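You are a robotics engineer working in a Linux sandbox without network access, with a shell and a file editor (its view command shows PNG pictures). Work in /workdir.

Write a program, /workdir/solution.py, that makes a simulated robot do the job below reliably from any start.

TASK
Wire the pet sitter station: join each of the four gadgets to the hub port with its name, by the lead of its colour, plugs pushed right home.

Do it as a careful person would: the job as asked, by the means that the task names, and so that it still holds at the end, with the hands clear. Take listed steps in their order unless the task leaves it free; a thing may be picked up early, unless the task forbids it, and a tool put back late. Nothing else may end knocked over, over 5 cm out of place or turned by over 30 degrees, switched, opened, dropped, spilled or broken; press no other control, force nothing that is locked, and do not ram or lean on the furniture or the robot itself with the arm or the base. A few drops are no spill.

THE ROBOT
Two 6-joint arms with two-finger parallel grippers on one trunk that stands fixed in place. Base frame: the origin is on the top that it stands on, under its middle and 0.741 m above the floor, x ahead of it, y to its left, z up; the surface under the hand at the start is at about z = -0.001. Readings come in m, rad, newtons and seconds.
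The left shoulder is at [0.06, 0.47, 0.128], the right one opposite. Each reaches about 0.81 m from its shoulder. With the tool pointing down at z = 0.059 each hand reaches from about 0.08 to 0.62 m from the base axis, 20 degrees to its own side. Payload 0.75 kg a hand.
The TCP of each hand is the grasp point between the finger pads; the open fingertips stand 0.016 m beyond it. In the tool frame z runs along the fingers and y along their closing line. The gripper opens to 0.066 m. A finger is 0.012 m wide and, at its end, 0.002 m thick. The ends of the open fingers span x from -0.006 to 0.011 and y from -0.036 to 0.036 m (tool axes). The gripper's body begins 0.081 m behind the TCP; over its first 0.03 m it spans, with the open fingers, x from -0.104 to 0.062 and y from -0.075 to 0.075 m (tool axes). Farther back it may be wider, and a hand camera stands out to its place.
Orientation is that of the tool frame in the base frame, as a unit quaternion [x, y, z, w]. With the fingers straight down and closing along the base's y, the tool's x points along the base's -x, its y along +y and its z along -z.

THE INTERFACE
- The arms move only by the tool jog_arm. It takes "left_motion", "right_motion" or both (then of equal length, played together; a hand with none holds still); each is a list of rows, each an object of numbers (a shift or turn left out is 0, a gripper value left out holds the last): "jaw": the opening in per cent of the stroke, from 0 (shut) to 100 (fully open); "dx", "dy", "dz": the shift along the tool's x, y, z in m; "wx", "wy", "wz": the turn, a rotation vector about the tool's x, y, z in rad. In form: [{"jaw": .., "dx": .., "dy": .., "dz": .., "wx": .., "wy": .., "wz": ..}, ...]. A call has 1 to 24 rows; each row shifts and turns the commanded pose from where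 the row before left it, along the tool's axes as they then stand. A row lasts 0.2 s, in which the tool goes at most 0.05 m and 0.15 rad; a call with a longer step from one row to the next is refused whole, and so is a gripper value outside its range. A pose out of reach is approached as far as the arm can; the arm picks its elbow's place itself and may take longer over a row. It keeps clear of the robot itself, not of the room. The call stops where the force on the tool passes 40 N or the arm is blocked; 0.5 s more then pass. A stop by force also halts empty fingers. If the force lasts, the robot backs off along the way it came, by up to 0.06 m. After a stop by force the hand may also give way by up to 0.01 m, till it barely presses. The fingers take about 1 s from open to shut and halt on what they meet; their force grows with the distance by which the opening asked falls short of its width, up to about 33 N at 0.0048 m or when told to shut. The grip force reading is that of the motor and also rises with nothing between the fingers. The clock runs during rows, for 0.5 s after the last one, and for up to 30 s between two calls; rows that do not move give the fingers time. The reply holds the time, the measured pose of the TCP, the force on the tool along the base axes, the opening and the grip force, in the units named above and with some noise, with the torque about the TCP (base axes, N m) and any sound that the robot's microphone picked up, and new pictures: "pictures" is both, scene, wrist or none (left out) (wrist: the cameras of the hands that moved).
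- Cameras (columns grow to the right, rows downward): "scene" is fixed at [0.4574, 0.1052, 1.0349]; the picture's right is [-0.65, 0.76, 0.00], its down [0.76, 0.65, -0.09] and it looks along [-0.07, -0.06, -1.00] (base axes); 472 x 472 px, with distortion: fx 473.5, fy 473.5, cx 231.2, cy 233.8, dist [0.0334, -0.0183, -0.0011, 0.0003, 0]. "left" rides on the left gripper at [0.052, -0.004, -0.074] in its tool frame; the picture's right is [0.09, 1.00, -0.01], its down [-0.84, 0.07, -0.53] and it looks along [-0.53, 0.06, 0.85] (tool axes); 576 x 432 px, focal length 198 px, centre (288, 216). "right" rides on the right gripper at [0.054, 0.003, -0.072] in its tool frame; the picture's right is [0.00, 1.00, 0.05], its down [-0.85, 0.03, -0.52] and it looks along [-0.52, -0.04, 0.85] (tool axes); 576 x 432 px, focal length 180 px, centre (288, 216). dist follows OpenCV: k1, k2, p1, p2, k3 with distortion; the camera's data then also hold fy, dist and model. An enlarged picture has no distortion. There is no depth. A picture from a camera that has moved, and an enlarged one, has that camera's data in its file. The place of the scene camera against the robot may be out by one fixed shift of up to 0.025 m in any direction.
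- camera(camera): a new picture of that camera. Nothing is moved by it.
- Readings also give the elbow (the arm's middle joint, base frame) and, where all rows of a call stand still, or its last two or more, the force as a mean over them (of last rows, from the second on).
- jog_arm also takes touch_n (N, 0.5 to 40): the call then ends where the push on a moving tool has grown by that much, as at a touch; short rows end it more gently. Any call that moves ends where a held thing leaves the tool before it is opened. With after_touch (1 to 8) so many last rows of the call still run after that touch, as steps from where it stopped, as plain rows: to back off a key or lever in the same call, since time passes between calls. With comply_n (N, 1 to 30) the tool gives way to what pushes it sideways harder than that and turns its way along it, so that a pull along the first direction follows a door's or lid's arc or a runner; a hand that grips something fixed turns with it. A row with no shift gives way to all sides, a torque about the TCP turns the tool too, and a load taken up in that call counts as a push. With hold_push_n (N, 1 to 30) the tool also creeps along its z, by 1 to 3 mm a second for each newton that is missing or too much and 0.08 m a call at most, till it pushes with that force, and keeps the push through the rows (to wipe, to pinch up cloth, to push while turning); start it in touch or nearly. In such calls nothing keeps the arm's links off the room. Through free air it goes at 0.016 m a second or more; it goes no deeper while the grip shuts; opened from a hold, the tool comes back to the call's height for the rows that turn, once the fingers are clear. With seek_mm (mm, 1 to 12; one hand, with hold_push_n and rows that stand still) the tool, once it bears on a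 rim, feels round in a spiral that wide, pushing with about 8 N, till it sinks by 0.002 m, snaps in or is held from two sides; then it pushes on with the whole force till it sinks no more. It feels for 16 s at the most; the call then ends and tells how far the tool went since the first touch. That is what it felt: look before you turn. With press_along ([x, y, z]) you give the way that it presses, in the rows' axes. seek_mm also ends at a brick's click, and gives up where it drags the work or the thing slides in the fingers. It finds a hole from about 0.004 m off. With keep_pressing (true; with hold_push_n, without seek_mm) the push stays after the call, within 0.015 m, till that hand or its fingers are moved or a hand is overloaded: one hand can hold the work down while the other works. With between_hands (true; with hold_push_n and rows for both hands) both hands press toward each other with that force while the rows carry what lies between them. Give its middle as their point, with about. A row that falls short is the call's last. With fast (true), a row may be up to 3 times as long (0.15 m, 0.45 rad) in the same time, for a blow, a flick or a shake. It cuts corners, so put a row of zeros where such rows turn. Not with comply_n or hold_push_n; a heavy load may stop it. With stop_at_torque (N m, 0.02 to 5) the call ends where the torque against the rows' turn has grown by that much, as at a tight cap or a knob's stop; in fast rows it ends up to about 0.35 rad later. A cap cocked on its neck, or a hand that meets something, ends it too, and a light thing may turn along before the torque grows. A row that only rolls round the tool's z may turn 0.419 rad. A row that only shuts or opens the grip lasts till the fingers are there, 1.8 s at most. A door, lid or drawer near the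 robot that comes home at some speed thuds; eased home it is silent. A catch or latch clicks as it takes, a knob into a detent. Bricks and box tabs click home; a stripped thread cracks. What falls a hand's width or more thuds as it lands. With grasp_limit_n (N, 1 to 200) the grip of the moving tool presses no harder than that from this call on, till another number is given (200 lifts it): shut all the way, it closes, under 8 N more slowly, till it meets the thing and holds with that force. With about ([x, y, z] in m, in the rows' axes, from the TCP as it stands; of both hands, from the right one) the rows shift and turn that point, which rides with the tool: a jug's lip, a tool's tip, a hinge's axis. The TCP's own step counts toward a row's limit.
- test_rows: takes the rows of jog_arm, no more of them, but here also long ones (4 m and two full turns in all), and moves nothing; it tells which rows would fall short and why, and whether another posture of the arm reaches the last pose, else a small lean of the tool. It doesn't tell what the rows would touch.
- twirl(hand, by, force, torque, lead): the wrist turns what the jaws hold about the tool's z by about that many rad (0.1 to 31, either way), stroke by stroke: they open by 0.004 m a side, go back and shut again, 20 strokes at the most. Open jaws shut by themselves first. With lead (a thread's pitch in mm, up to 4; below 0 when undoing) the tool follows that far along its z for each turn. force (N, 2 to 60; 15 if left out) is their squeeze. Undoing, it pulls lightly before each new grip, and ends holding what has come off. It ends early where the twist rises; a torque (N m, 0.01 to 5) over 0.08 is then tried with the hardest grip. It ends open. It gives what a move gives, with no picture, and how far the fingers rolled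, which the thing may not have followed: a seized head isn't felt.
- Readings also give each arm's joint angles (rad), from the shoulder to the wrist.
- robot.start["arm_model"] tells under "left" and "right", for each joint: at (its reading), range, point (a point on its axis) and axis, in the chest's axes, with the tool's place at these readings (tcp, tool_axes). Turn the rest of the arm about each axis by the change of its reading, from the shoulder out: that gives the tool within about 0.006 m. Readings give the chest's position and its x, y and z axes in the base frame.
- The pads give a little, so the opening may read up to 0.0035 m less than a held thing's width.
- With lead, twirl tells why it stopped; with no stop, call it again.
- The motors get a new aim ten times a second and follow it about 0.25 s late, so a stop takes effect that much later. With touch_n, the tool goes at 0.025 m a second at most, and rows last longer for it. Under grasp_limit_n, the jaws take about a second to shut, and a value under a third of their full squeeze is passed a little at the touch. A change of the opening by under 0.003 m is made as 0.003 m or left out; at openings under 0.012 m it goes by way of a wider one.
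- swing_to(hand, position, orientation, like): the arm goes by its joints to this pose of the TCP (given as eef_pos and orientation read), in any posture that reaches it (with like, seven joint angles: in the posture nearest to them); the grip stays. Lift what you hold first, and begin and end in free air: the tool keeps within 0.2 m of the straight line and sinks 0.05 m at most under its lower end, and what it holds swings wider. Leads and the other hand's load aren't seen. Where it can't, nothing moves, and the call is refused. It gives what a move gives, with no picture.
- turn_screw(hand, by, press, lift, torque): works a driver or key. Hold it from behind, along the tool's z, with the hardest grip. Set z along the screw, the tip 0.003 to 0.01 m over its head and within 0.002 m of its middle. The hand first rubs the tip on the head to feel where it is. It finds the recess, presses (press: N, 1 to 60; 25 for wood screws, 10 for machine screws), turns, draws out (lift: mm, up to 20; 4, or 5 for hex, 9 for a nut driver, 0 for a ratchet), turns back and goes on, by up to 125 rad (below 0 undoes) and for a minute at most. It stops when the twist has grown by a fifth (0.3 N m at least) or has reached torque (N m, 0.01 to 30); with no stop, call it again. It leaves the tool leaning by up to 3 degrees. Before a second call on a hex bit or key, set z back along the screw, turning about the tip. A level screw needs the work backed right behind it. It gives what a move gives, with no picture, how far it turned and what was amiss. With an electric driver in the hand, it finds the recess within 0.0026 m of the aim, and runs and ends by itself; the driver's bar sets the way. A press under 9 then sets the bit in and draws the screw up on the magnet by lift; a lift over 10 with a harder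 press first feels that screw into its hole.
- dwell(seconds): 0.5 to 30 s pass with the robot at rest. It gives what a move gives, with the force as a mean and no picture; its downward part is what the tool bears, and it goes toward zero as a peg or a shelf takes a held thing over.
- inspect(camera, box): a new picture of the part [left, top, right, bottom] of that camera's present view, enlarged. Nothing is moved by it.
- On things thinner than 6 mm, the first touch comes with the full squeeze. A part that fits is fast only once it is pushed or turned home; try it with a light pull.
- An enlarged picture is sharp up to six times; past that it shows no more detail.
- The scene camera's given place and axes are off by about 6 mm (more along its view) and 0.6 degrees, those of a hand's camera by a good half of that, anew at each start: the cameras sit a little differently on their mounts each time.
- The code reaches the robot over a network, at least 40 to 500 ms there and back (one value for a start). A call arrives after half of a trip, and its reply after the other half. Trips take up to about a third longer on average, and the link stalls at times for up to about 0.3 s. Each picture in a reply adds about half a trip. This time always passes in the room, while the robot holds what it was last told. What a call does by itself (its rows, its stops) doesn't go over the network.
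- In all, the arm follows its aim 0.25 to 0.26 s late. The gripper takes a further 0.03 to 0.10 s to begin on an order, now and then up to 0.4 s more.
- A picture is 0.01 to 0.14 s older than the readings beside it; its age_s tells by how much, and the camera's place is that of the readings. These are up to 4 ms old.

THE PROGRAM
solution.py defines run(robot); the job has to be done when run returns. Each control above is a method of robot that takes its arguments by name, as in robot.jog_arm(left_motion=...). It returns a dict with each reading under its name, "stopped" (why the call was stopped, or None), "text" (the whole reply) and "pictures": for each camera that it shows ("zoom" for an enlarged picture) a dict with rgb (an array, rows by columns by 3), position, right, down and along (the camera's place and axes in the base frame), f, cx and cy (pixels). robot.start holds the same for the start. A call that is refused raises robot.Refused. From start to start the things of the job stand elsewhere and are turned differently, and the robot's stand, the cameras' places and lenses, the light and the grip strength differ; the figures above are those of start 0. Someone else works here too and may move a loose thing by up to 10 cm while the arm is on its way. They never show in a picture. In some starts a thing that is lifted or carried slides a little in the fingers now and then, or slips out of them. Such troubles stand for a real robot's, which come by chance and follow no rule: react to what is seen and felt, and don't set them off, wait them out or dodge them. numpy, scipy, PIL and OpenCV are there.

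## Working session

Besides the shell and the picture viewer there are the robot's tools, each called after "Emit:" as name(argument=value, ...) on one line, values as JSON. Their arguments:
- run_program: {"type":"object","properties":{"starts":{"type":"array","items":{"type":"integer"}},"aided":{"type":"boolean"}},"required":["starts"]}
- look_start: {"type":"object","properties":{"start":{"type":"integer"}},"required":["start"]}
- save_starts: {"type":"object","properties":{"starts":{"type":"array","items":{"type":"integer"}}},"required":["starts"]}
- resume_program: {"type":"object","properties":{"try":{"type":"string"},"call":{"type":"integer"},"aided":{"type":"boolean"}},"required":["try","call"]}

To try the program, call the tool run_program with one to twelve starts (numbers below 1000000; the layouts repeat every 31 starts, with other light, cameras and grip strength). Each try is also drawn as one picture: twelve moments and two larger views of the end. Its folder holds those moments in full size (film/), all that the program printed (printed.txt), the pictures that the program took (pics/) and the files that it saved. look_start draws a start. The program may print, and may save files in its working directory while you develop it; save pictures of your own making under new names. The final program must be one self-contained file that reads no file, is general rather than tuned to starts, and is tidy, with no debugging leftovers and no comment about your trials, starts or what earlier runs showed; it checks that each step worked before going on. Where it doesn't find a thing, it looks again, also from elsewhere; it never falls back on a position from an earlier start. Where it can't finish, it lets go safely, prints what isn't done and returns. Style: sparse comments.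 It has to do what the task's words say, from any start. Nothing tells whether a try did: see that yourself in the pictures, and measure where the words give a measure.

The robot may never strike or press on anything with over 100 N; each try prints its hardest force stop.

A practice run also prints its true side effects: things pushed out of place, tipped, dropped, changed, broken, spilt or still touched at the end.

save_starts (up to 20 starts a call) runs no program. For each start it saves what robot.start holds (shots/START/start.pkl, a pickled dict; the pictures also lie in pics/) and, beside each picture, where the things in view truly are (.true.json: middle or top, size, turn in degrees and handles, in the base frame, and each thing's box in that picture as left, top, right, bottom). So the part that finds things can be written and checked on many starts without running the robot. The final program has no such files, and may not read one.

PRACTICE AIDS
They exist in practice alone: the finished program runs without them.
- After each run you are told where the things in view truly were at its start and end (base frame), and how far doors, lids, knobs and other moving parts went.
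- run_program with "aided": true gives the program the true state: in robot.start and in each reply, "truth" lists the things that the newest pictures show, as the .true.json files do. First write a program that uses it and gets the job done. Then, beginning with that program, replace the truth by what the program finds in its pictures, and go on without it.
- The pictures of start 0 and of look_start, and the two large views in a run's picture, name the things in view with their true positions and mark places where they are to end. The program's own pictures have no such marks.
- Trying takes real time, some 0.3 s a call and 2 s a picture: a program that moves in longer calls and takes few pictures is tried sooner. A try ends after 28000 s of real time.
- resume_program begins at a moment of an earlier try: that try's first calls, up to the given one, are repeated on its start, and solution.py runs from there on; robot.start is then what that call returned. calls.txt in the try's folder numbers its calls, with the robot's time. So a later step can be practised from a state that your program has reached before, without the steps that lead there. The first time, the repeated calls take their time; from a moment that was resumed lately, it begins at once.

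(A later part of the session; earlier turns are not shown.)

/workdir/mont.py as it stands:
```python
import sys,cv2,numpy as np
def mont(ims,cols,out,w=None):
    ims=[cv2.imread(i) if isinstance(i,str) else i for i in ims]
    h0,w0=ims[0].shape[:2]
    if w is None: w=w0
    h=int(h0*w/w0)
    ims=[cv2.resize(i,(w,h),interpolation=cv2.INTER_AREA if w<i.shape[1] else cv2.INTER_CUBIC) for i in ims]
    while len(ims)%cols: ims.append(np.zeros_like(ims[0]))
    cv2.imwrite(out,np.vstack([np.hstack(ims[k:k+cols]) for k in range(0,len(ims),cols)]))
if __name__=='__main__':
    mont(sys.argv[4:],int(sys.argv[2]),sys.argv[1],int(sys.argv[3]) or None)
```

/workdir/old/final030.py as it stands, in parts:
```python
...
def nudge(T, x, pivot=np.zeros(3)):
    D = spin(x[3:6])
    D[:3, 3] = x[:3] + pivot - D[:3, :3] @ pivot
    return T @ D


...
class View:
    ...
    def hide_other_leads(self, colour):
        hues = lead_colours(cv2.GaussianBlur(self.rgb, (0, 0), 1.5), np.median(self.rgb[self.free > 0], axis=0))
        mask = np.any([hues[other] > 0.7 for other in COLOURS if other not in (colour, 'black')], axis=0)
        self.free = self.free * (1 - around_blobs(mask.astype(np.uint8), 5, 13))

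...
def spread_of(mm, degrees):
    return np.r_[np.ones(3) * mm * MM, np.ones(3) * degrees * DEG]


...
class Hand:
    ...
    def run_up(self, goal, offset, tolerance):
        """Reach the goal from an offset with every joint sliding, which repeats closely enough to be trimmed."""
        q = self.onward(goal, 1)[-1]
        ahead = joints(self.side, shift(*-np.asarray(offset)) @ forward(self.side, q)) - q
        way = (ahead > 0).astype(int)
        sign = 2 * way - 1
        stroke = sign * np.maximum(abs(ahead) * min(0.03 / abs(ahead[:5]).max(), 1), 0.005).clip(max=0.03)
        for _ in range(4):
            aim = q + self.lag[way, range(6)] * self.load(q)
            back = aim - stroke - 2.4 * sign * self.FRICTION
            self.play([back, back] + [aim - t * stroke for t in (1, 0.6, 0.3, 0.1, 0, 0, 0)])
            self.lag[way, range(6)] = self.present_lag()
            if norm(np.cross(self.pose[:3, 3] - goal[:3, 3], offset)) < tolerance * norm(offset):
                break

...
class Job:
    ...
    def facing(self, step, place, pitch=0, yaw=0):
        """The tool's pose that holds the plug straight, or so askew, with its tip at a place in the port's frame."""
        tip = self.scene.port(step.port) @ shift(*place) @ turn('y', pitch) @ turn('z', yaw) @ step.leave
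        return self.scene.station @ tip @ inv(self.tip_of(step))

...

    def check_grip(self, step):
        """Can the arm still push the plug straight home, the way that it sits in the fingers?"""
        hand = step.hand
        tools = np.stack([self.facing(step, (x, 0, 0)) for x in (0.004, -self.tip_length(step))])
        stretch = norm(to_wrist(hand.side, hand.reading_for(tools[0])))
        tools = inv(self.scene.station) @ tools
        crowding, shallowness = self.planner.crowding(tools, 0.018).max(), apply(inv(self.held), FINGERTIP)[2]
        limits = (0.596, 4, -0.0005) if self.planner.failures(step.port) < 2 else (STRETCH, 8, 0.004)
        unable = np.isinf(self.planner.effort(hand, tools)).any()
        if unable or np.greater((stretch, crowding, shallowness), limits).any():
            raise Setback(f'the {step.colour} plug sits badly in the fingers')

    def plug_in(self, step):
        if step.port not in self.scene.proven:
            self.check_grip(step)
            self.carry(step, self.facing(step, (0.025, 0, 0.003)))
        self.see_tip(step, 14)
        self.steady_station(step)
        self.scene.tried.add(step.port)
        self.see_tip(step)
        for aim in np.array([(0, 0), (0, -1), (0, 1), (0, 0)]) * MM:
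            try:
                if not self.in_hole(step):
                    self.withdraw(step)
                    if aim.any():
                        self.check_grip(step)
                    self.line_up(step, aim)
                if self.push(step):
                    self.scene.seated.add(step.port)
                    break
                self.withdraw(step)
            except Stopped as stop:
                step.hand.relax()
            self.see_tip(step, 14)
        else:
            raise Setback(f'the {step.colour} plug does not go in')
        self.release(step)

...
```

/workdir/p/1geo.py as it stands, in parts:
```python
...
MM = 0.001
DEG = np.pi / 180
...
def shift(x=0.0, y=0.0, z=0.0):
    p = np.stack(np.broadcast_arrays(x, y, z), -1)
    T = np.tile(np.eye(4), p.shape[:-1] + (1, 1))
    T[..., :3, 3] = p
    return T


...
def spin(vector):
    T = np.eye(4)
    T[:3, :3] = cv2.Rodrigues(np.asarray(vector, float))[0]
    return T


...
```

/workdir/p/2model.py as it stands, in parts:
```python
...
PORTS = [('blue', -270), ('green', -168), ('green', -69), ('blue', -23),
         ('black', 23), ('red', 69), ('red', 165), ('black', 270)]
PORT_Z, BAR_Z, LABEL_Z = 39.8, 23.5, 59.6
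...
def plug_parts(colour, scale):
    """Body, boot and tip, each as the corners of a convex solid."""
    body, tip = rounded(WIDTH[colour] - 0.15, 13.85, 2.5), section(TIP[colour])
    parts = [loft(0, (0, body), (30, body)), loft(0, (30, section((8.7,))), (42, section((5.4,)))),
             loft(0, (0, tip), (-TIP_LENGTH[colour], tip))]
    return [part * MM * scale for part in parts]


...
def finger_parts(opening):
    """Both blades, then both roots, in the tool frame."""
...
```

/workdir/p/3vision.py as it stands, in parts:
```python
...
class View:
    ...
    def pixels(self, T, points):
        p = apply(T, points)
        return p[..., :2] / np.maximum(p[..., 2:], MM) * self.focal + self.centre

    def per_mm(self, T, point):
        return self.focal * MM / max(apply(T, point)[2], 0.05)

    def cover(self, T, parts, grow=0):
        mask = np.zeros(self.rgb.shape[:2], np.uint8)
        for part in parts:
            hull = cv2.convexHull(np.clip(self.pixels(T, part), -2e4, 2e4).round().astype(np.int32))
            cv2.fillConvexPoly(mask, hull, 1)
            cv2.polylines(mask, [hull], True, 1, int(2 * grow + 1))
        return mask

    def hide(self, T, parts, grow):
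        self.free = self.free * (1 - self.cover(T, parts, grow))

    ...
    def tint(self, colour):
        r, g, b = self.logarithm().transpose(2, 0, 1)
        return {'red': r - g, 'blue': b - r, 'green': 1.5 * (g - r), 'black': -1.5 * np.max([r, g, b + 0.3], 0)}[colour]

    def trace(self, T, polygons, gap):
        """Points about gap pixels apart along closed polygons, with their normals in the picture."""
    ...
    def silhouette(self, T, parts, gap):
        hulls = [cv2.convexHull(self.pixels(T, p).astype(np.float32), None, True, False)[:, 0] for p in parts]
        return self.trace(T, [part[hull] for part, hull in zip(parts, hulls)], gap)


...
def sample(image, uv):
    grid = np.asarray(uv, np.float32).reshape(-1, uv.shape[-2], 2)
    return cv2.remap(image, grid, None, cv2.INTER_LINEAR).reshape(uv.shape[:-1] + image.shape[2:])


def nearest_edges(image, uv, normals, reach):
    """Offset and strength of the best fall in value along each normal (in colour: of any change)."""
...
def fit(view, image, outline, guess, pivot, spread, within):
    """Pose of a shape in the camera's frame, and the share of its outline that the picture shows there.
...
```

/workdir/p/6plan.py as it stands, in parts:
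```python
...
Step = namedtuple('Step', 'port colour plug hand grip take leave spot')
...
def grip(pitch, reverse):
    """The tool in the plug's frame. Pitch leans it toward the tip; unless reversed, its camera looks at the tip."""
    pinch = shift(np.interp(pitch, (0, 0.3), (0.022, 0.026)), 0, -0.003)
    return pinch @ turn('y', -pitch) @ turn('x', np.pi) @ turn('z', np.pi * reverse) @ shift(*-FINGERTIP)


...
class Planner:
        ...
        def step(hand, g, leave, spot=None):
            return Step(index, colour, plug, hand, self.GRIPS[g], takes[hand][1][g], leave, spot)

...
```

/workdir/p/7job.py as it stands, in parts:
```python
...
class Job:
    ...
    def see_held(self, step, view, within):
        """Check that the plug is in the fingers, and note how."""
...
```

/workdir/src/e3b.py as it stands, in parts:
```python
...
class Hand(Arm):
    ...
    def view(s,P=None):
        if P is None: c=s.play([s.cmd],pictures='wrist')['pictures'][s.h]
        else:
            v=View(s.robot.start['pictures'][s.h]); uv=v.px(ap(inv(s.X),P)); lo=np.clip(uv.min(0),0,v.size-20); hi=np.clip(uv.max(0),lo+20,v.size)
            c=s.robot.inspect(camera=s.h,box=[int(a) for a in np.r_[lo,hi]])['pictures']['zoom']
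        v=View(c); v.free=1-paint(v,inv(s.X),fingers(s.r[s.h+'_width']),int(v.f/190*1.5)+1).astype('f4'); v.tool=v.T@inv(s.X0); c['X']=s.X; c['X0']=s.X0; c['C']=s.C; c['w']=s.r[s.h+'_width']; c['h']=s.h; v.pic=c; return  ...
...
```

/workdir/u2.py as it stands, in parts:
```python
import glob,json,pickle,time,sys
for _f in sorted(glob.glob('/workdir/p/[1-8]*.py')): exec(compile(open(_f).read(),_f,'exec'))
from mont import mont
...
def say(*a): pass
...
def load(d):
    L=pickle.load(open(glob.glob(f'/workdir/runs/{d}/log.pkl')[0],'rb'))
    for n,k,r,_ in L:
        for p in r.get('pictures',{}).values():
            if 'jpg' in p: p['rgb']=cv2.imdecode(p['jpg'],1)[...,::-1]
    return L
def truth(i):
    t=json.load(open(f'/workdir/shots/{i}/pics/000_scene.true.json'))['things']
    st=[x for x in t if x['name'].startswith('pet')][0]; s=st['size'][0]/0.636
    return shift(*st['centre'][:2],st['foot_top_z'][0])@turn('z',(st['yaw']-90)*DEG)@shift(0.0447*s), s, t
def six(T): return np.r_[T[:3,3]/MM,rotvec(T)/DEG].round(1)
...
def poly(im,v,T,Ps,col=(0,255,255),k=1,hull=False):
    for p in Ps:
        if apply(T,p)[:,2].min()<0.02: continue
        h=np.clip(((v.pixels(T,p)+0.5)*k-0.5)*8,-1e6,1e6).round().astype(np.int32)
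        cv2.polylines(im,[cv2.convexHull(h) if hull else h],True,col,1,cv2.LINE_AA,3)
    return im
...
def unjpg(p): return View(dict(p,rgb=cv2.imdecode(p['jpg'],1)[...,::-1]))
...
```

View /workdir/v/held.png

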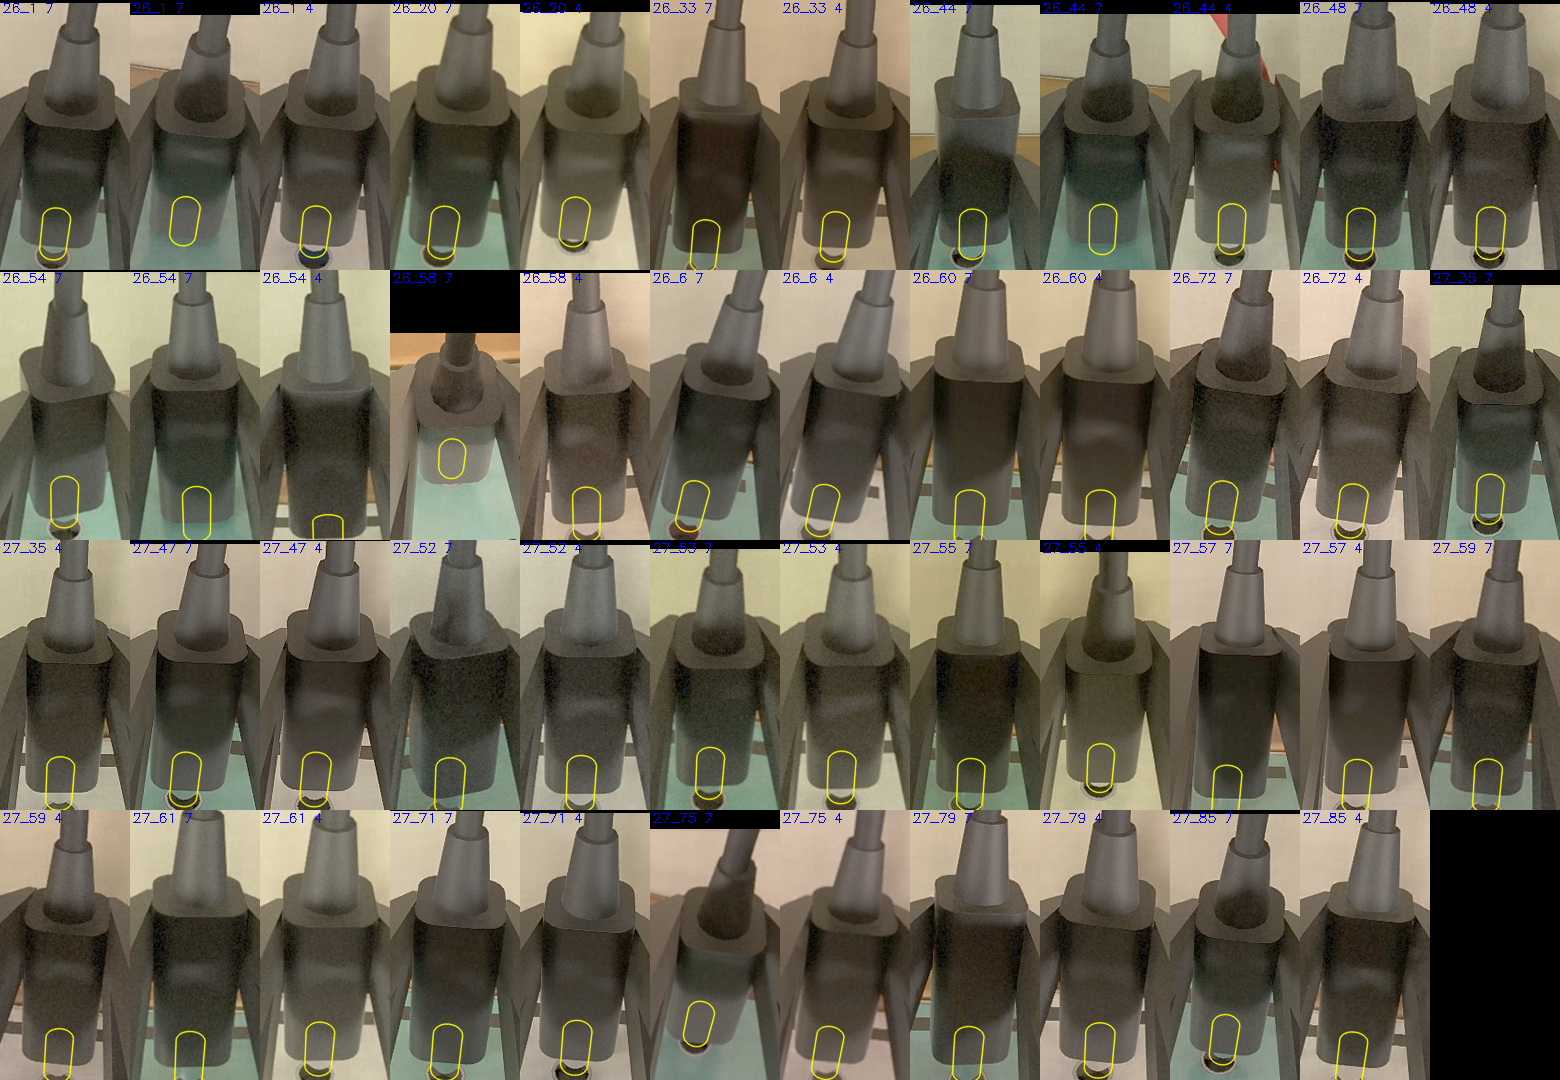

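```bash
cd /workdir && nproc && cat > a47.py <<'EOF'
from u2 import *
from multiprocessing import Pool
cv2.setNumThreads(1)
R=[c for c in pickle.load(open('held.pkl','rb')) if len(c['frames'])>3]
old_fit_plug=fit_plug
def make(variant):
    def fit_plug(view, guess, scale, colour, spread, within):
        body, boot, _ = plug_parts(colour, scale)
        image = view.tint(colour)
        def outline(T, gap, fine):
            found = []; inner=[]
            behind = colour == 'black' and fine and inv(T)[0, 3] > 0.045 and T[2, 3] < 0.2
            for part, other in ((body, boot), (boot, body)):
                points, normals = view.silhouette(T, [part], gap)
                outer = sample(view.cover(T, [other], 1), view.pixels(T, points)) == 0
                keep = points[:, 0] < 41 * MM * scale
                found.append((points[outer&keep], normals[outer&keep]))
                if part is boot and 'b' in variant: inner.append((points[~outer&keep], normals[~outer&keep]))
            if 'f' in variant:
                points, normals = view.trace(T, [body[20:]], gap); k=points[:,2]>0.005; inner.append((points[k],normals[k]))
            if 'e' in variant:
                points, normals = view.trace(T, [boot[24:]], gap); k=points[:,2]>0; inner.append((points[k],normals[k]))
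            if behind and inner:
                points, normals = [np.vstack(c) for c in zip(*inner)]
                if len(points):
                    uv=view.pixels(T,points)
                    a,b=[nearest_edges(image,uv,s*normals,gap*2)[1] for s in (1,-1)]
                    found.append((points,normals*np.where(b>a,-1,1)[:,None]))
            return [np.vstack(column) for column in zip(*found)]
        return fit(view, image, outline, guess, np.array([0.015, 0, 0]), spread, within)
    return fit_plug
def one(a):
    global fit_plug
    ci,variant=a; c=R[ci]; fit_plug=old_fit_plug if variant=='old' else make(variant)
    class O: pass
    job=Job.__new__(Job); job.scene=O(); h=O(); step=Step(**dict({k:c['step'].get(k) for k in Step._fields},hand=h)); job.held=inv(step.grip); rows=[]
    for j,f in enumerate(c['frames']):
        p=f['pic']; v=unjpg(p); h.mount,h.opening=f['mount'],f['opening']; job.scene.scale=s=p['s']
        v.hide(inv(h.mount),finger_parts(h.opening),v.focal/200+1)
        try: job.see_held(step,v,[10,14,6][min(j,2)])
        except Setback: pass
        rel=six(inv(p['TS']@shift(-0.7*MM,PORTS[step.port][1]*MM*s,PORT_Z*MM*s))@inv(h.mount)@job.held@shift(-10*MM*s)) if 'TS' in p else np.full(6,np.nan)
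        rows.append(np.r_[job.quality,six(step.grip@job.held@shift(-10*MM*s)),rel,f['snapped']])
    return np.array(rows)
if __name__=='__main__':
    res=pickle.load(open('heldres.pkl','rb')) if glob.glob('heldres.pkl') else {}
    with Pool() as pool:
        for variant in sys.argv[1:]:
            res[variant]=pool.map(one,[(i,variant) for i in range(len(R))],1); pickle.dump(res,open('heldres.pkl','wb'))
    for variant,A in res.items():
        q=np.concatenate([a[:,0] for a in A]); pre=[a[1:][~(a[1:,7]<1)] for a in A]
        jz=np.concatenate([np.diff(a[:,3]) for a in pre]); jp=np.concatenate([np.diff(a[:,5]) for a in pre]); home=np.array([a[-1] for a in A if a[-1,13] and a[-1,7]<-7])
        print('%-5s q mean %.2f min %.2f <0.7: %d | tip z jitter p50/p95/max'%(variant,q.mean(),q.min(),(q<0.7).sum()),np.percentile(abs(jz),[50,95,100]).round(1),'pitch',np.percentile(abs(jp),[50,95,100]).round(1),'| home n',len(home),'x,z,pitch mean',home[:,[7,9,11]].mean(0).round(2),'sd',home[:,[7,9,11]].std(0).round(2),'max z',abs(home[:,9]).max())
        print('      219:',A[-1][:,5].round(0))
EOF
OMP_NUM_THREADS=1 OPENBLAS_NUM_THREADS=1 timeout 570 python a47.py old n b bf bfe
```

```text
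2
old   q mean 0.82 min 0.58 <0.7: 141 | tip z jitter p50/p95/max [ 0.1  0.9 10.9] pitch [ 0.1  2.4 17.8] | home n 85 x,z,pitch mean [-9.18 -0.22 -1.14] sd [0.63 0.3  1.37] max z 1.4
      219: [ 3.  3.  3.  3. -2. -2. -2. -2. -2.]
n     q mean 0.82 min 0.58 <0.7: 141 | tip z jitter p50/p95/max [ 0.1  0.9 10.9] pitch [ 0.1  2.4 17.8] | home n 85 x,z,pitch mean [-9.18 -0.22 -1.14] sd [0.63 0.3  1.37] max z 1.4
      219: [ 3.  3.  3.  3. -2. -2. -2. -2. -2.]
b     q mean 0.82 min 0.58 <0.7: 141 | tip z jitter p50/p95/max [ 0.1  0.9 10.9] pitch [ 0.1  2.4 17.8] | home n 85 x,z,pitch mean [-9.18 -0.22 -1.14] sd [0.63 0.3  1.37] max z 1.4
      219: [ 3.  3.  3.  3. -2. -2. -2. -2. -2.]
bf    q mean 0.82 min 0.58 <0.7: 141 | tip z jitter p50/p95/max [ 0.1  0.9 10.9] pitch [ 0.1  2.4 17.8] | home n 85 x,z,pitch mean [-9.18 -0.22 -1.14] sd [0.63 0.3  1.37] max z 1.4
      219: [ 3.  3.  3.  3. -2. -2. -2. -2. -2.]
bfe   q mean 0.82 min 0.58 <0.7: 141 | tip z jitter p50/p95/max [ 0.1  0.9 10.9] pitch [ 0.1  2.4 17.8] | home n 85 x,z,pitch mean [-9.18 -0.22 -1.14] sd [0.63 0.3  1.37] max z 1.4
      219: [ 3.  3.  3.  3. -2. -2. -2. -2. -2.]
```

```bash
cd /workdir && sed -i 's/^    global fit_plug$/    import u2/; s/c=R\[ci\]; fit_plug=old/c=R[ci]; u2.fit_plug=old/' a47.py && OMP_NUM_THREADS=1 OPENBLAS_NUM_THREADS=1 timeout 570 python a47.py n b bf bfe
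```

```text
old   q mean 0.82 min 0.58 <0.7: 141 | tip z jitter p50/p95/max [ 0.1  0.9 10.9] pitch [ 0.1  2.4 17.8] | home n 85 x,z,pitch mean [-9.18 -0.22 -1.14] sd [0.63 0.3  1.37] max z 1.4
      219: [ 3.  3.  3.  3. -2. -2. -2. -2. -2.]
n     q mean 0.86 min 0.54 <0.7: 13 | tip z jitter p50/p95/max [ 0.1  1.9 15.2] pitch [ 0.3  3.  23.5] | home n 87 x,z,pitch mean [-9.61 -0.27 -0.45] sd [0.87 0.26 1.38] max z 0.9
      219: [2. 3. 3. 4. 3. 4. 3. 3. 3.]
b     q mean 0.84 min 0.59 <0.7: 22 | tip z jitter p50/p95/max [0.1 1.3 9.2] pitch [ 0.1  2.5 12.9] | home n 85 x,z,pitch mean [-9.14 -0.1  -0.79] sd [0.59 0.31 1.42] max z 0.9
      219: [3. 3. 3. 3. 3. 3. 3. 3. 3.]
bf    q mean 0.85 min 0.65 <0.7: 12 | tip z jitter p50/p95/max [ 0.1  0.6 10.6] pitch [ 0.1  1.2 17. ] | home n 86 x,z,pitch mean [-9.08 -0.12 -1.03] sd [0.57 0.3  1.31] max z 1.0
      219: [2. 2. 3. 2. 2. 2. 3. 3. 3.]
bfe   q mean 0.85 min 0.59 <0.7: 14 | tip z jitter p50/p95/max [ 0.1  0.5 10.6] pitch [ 0.1  1.1 16.9] | home n 86 x,z,pitch mean [-8.97 -0.01 -1.02] sd [0.5  0.39 1.29] max z 2.6
      219: [2. 2. 2. 2. 3. 3. 3. 3. 3.]
```

```bash
cd /workdir && cat > a48.py <<'EOF'
from a47 import *
res=pickle.load(open('heldres.pkl','rb'))
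print('truth scale',truth(219)[1])
for s in (0.915,0.92,truth(219)[1],0.93):
    for f in R[-1]['frames']: f['pic']['s']=s
    print('%.3f'%s,*[(v,one((len(R)-1,v))[:,5].round(0)) for v in ('old','bf')])
D=[]
for ci,c in enumerate(R):
    Z=np.array([res[v][ci][:,3] for v in ('old','bf','bfe')]); j=np.ptp(Z,axis=0).argmax(); D.append((np.ptp(Z,axis=0)[j],ci,j))
ims=[]
for d,ci,j in sorted(D)[::-1][:16]:
    c=R[ci]; f=c['frames'][j]; v=unjpg(f['pic']); s=f['pic']['s']
    print(c['run'],c['step']['port'],j,'%.1f'%d,*['\n     %s %s'%(k,res[k][ci][:14,5].round(0)) for k in ('old','bf')])
    Ts=[inv(f['mount'])@inv(c['step']['grip'])@shift(*res[k][ci][j,1:4]*MM)@spin(res[k][ci][j,4:7]*DEG)@shift(10*MM*s) for k in ('old','bf','bfe')]
    k=8.0/v.per_mm(Ts[1],np.array([0.02,0,0])); im=cv2.resize((255*(bgr(v)/255)**0.55).astype('u1'),None,fx=k,fy=k,interpolation=cv2.INTER_CUBIC)
    for T,col in zip(Ts,[(0,0,255),(0,255,0),(255,80,0)]):
        P=plug_parts('black',s); poly(im,v,T,[P[2][24:],P[1][24:]],col,k=k)
    q=(v.pixels(Ts[1],np.array([[0.018,0,0]]))[0]*k).astype(int)
    im=cv2.copyMakeBorder(im,300,300,300,300,0)[q[1]+75:q[1]+525,q[0]+205:q[0]+395].copy(); cv2.putText(im,c['run'][1:3]+'_'+c['run'][9:]+' %d #%d'%(c['step']['port'],j),(2,12),0,0.45,(255,0,0)); ims.append(im)
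mont(ims,8,'v/held2.png')
EOF
timeout 550 python a48.py
```

```text
truth scale 0.9292452830188679
0.915 ('old', array([ 3.,  4.,  4.,  4., -2., -2., -2., -2., -2.])) ('bf', array([2., 2., 3., 3., 3., 2., 3., 3., 3.]))
0.920 ('old', array([ 3.,  3.,  3.,  3., -2., -2., -2., -2., -2.])) ('bf', array([2., 2., 3., 2., 3., 3., 3., 3., 3.]))
0.929 ('old', array([ 3., -1., -1., 16., 14., 14., 22., 18., 15.])) ('bf', array([2., 2., 2., 2., 2., 2., 3., 3., 3.]))
0.930 ('old', array([ 3., -1., -1., 16., 14., 14., 22., 18., 15.])) ('bf', array([2., 2., 2., 2., 2., 2., 3., 3., 3.]))
021_start15 4 9 8.1 
     old [ -2.  -3.  -3.  -3.  -3.  -3.  -3.  -3.  -9. -25. -12. -12. -12. -12.] 
     bf [ -2.  -3.  -3.  -3.  -3.  -3.  -3.  -3.  -9. -14. -12. -12. -12. -12.]
026_start54 4 4 5.7 
     old [-2. -2. 10.  7. 15.  9.  8.  6.  2.  2.  1. -3. -5.] 
     bf [-1. -2. -2. -1. -1. -1. -1. -1. -1. -1. -1. -6. -6.]
026_start48 4 2 5.4 
     old [-2. -1.  3. -3. -1. -1. -1. -1. -3.] 
     bf [-2. -2. -2. -1. -2. -2. -2. -2. -4.]
026_start1 4 1 5.2 
     old [-2. -2. -2. -2. -2. -3. -2. -3. -3. -4. -5.] 
     bf [-3.  1.  0. -3. -3. -3. -3. -3. -4. -4. -6.]
026_start44 7 1 4.2 
     old [ -8.  -8.  -6.  -8.  -8.  -8.  -8.  -8.  -9. -13.] 
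     bf [-4.  0.  0. -3. -2. -2. -2. -2. -2. -7.]
026_start58 7 0 4.1 
     old [ 4. -1. -1. -1. -1. -1. -1. -1. -2. -4. -7.] 
     bf [ 4. -1. -1. -1. -1. -1. -1. -1. -2. -4. -7.]
026_start20 4 1 4.0 
     old [ -8.  -4.  -4.  -7.  -8.  -8.  -8.  -8. -11. -13.] 
     bf [ -8.  -8.  -8.  -8.  -8.  -8.  -8.  -8. -11. -13.]
019_start25 4 2 3.5 
     old [ -0.   3.   3.  -0.  -0.  -0.  -0.  -0.  -0.  -1.  -8. -12. -27.] 
     bf [ -0.   2.   2.  -0.  -1.  -0.  -0.  -0.  -0.  -2.  -8. -12. -27.]
021_start23 4 0 3.2 
     old [-6. -0. -0. -1. -1. -1. -1. -1. -2. -3.] 
     bf [-1. -2. -2. -1. -2. -1. -1. -1. -2. -3.]
022_start19 7 10 3.0 
     old [-1.  2.  2.  2.  2.  2.  2.  2.  2. -2. -7.] 
     bf [-0.  2.  2.  2.  2.  2.  2.  3.  3. -2. -7.]
027_start57 4 3 2.7 
     old [-2. -2. -1.  1.  0.  0.  0.  0.  0. -2.] 
     bf [-2. -2. -2.  0. -0. -1. -1. -1. -0. -2.]
019_start21 7 0 1.8 
     old [-2. -2. -2. -3. -3. -3. -3. -3. -3. -7. -7.] 
     bf [ 2.  2. -3. -3. -3. -3. -3. -3. -3. -7. -8.]
019_start16 4 19 1.7 
     old [-1. -1. -1. -1. -1. -1. -2. -2. -2. -2. -2. -2.  7. 16.] 
     bf [-2. -1. -1. -1. -1. -1. -1. -1. -1. -1. -1.  1. 12. 16.]
027_start79 7 1 1.7 
     old [ -7.  -8.  -6.  -7.  -7.  -7.  -7.  -7.  -6. -10. -14.] 
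     bf [ -3.  -3.  -3.  -2.  -1.  -1.  -1.  -1.  -1.  -5. -10.]
021_start23 7 7 1.5 
     old [-2. -2. -2. -2. -2. -2. -3. -4. -4. -4. -4. -3. -3. -3.] 
     bf [-2. -2. -2. -2. -2. -2.  0.  0. -1. -0. -2. -2. -2. -2.]
027_start61 7 6 1.3 
     old [-1. -0. -0. -4. -2. -5. -6. -4. -5. -4. -5. -7. -9.] 
     bf [-1. -1. -1. -1. -1. -1. -2. -1. -2. -4. -5. -8. -9.]
```

View /workdir/v/held2.png

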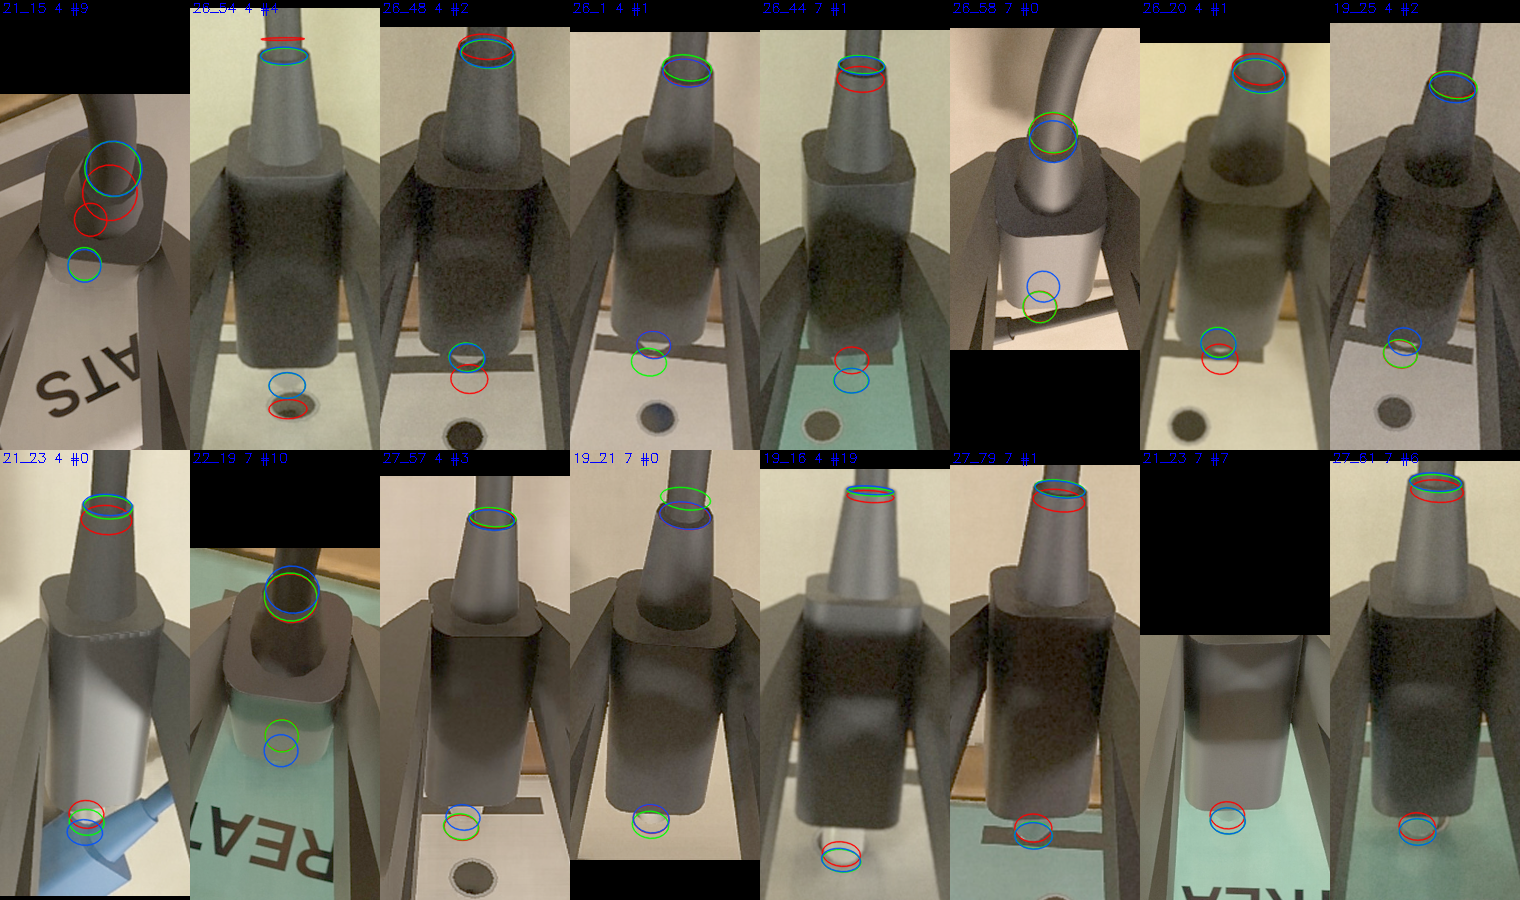

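```bash
cd /workdir && cat ed.py; ls p; python - <<'EOF'
import glob
def sub(a,b):
    hit=[f for f in glob.glob('p/[1-8]*.py') if a in open(f).read()]
    assert len(hit)==1,(a,hit)
    s=open(hit[0]).read(); assert s.count(a)==1; open(hit[0],'w').write(s.replace(a,b))
sub('''    body, boot, _ = plug_parts(colour, scale)

    def outline(T, gap, fine):
        found = []
        for part, other in ((body, boot), (boot, body)):
            points, normals = view.silhouette(T, [part], gap)
            outer = sample(view.cover(T, [other], 1), view.pixels(T, points)) == 0
            # From behind, a black boot also stands out against its own body.
            outer |= part is boot and colour == 'black' and fine and inv(T)[0, 3] > 0.045 and T[2, 3] < 0.2
            outer &= points[:, 0] < 41 * MM * scale
            found.append((points[outer], normals[outer]))
        return [np.vstack(column) for column in zip(*found)]
    return fit(view, view.tint(colour), outline, guess, np.array([0.015, 0, 0]), spread, within)
''','''    body, boot, _ = plug_parts(colour, scale)
    image = view.tint(colour)

    def outline(T, gap, fine):
        # From close behind, a black plug also shows its inner edges; either side of them may be the darker.
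        behind = colour == 'black' and fine and inv(T)[0, 3] > 0.045 and T[2, 3] < 0.2
        found = []
        for part, other, top in ((body, boot, 0.005), (boot, body, 0)):
            points, normals = view.silhouette(T, [part], gap)
            inner = sample(view.cover(T, [other], 1), view.pixels(T, points)) > 0
            shown = (points[:, 0] < 41 * MM * scale) & (~inner | (behind and part is boot))
            found.append((points[shown], normals[shown], inner[shown]))
            if behind:
                points, normals = view.trace(T, [part[len(part) // 2:]], gap)
                shown = points[:, 2] > top
                found.append((points[shown], normals[shown], np.ones(shown.sum(), bool)))
        points, normals, inner = [np.concatenate(column) for column in zip(*found)]
        if inner.any():
            fall, rise = [nearest_edges(image, view.pixels(T, points), sign * normals, 2 * gap)[1] for sign in (1, -1)]
            normals[inner & (rise > fall)] *= -1
        return points, normals
    return fit(view, image, outline, guess, np.array([0.015, 0, 0]), spread, within)
''')
sub('''    def check_grip(self, step):
''','''    def check_grip(self, step, strict=True):
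''')
sub('''        if unable or np.greater((stretch, crowding, shallowness), limits).any():
''','''        if crowding > 8 or strict and (unable or np.greater((stretch, crowding, shallowness), limits).any()):
''')
sub('''        for _ in range(4):
            hand.run_up(self.facing(step, np.r_[0.003, aim])''','''        for _ in range(4):
            self.check_grip(step, strict=False)
            hand.run_up(self.facing(step, np.r_[0.003, aim])''')
sub('''            except Stopped as stop:
                say('STOP', stop, *self.trail''','''            except Stopped:
                say('STOP', __import__('sys').exc_info()[1], *self.trail''')
EOF
./mkfinal
cat > a49.py <<'EOF'
# lying black plugs: former and present fit from the same disturbed guesses
from u2 import *
from multiprocessing import Pool
import importlib.util
cv2.setNumThreads(1)
sp=importlib.util.spec_from_file_location('f30','old/final030.py'); f30=importlib.util.module_from_spec(sp); sp.loader.exec_module(f30)
def one(d):
    L=pickle.load(open(d+'/log.pkl','rb')); out=[]; st=None; rng=np.random.default_rng(1)
    for i,(n,k,r,hs) in enumerate(L):
        for p in r.get('pictures',{}).values():
            if 'TP' in p and p['col']=='black' and hs[st['hand']]['opening']>0.025:
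                s=hs[st['hand']]; v=unjpg(p); v.hide(inv(s['mount']),finger_parts(s['opening']),v.focal/200+1); v.hide_other_leads('black')
                g=nudge(p['TP'],rng.normal(size=6)*(spread_of(1,1.5) if seen else spread_of(3,2.5)),np.array([0.015,0,0]))
                a=(spread_of(3,4),6) if seen else (spread_of((7,7,4),(4,4,6)),18)
                row=[]
                for fn in ((f30.fit_plug,fit_plug) if seen else (f30.fit_tilted_plug,fit_tilted_plug)):
                    T,q=fn(v,g,p['s'],'black',*a); row+=[q,*six(inv(p['TP']@shift(0.023))@T@shift(0.023))]
                out.append((d[5:],i,seen,row)); seen=1
        if 'step' in r: st=r['step']; seen=0
    return out
if __name__=='__main__':
    R=sum(Pool(2).map(one,sorted(glob.glob('runs/02[67]_start*'))),[]); A=np.array([r[3] for r in R]); print(len(A))
    for name,B in (('former',A[:,:7]),('present',A[:,7:])): print(name,'q mean/min',B[:,0].mean().round(2),B[:,0].min().round(2),'rms',np.sqrt((B[:,1:]**2).mean(0)).round(2),'max',abs(B[:,1:]).max(0))
    for r in R:
        if abs(np.array(r[3][8:11])).max()>2.5 or r[3][7]<0.68: print(*r[:3],np.array(r[3]).round(2))
EOF
OMP_NUM_THREADS=1 OPENBLAS_NUM_THREADS=1 timeout 400 python a49.py; OMP_NUM_THREADS=1 timeout 150 python a47.py old | grep -A1 '^old\|^bfe'
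```

```text
def sub(f,a,b):
    f='/workdir/p/'+f; s=open(f).read(); assert s.count(a)>=1,(f,a); open(f,'w').write(s.replace(a,b))
def between(f,a,b,new):
    f='/workdir/p/'+f; s=open(f).read(); i=s.index(a); j=s.index(b,i) if b else len(s); open(f,'w').write(s[:i]+new+s[j:])
1geo.py
2model.py
3vision.py
4scene.py
5hand.py
6plan.py
7job.py
rec.py
x1.py
x2.py
1756 lines; >120: 0
158
former q mean/min 0.8 0.57 rms [0.34 0.11 0.64 1.27 2.2  0.27] max [2.5 0.8 3.9 8.2 9.9 1.5]
present q mean/min 0.83 0.61 rms [0.47 0.15 0.8  1.12 2.39 0.28] max [ 2.3  0.7  3.2  6.1 14.5  1.6]
026_start33 148 0 [ 0.64  0.1   0.1   0.    4.8   0.1  -1.3   0.61  0.1  -0.1   0.   -0.6   0.1  -0.3 ]
026_start48 198 0 [ 0.57  0.8   0.4   1.6   4.9  -1.8  -0.4   0.62  1.3   0.6   2.6   6.1  -2.7  -0.3 ]
026_start54 145 1 [ 0.6  -0.3  -0.3  -0.2  -8.2   0.1   1.5   0.67 -0.1  -0.1  -0.1   0.   -0.   -0.1 ]
026_start58 139 0 [ 0.64 -0.3  -0.2  -0.3  -0.9   0.2  -0.1   0.63  0.7   0.4   0.7  -0.2  -0.8   0.3 ]
026_start58 201 0 [ 0.71  0.1   0.1   0.1   3.7   0.2  -0.8   0.68  0.    0.1  -0.1   2.9   0.4  -0.8 ]
026_start60 141 0 [ 0.69  0.2   0.    0.3  -0.7   0.   -0.1   0.79 -1.5  -0.5  -2.9   3.    6.4  -1.3 ]
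027_start85 228 0 [ 0.64  2.5   0.8   3.9   1.5  -5.5   0.4   0.7   2.1   0.5   3.2  -2.2  -4.6   0.8 ]
old   q mean 0.85 min 0.59 <0.7: 14 | tip z jitter p50/p95/max [ 0.1  0.5 10.6] pitch [ 0.1  1.1 16.9] | home n 86 x,z,pitch mean [-8.97 -0.01 -1.02] sd [0.5  0.39 1.29] max z 2.6
      219: [2. 2. 2. 2. 3. 3. 3. 3. 3.]
--
bfe   q mean 0.85 min 0.59 <0.7: 14 | tip z jitter p50/p95/max [ 0.1  0.5 10.6] pitch [ 0.1  1.1 16.9] | home n 86 x,z,pitch mean [-8.97 -0.01 -1.02] sd [0.5  0.39 1.29] max z 2.6
      219: [2. 2. 2. 2. 3. 3. 3. 3. 3.]
```

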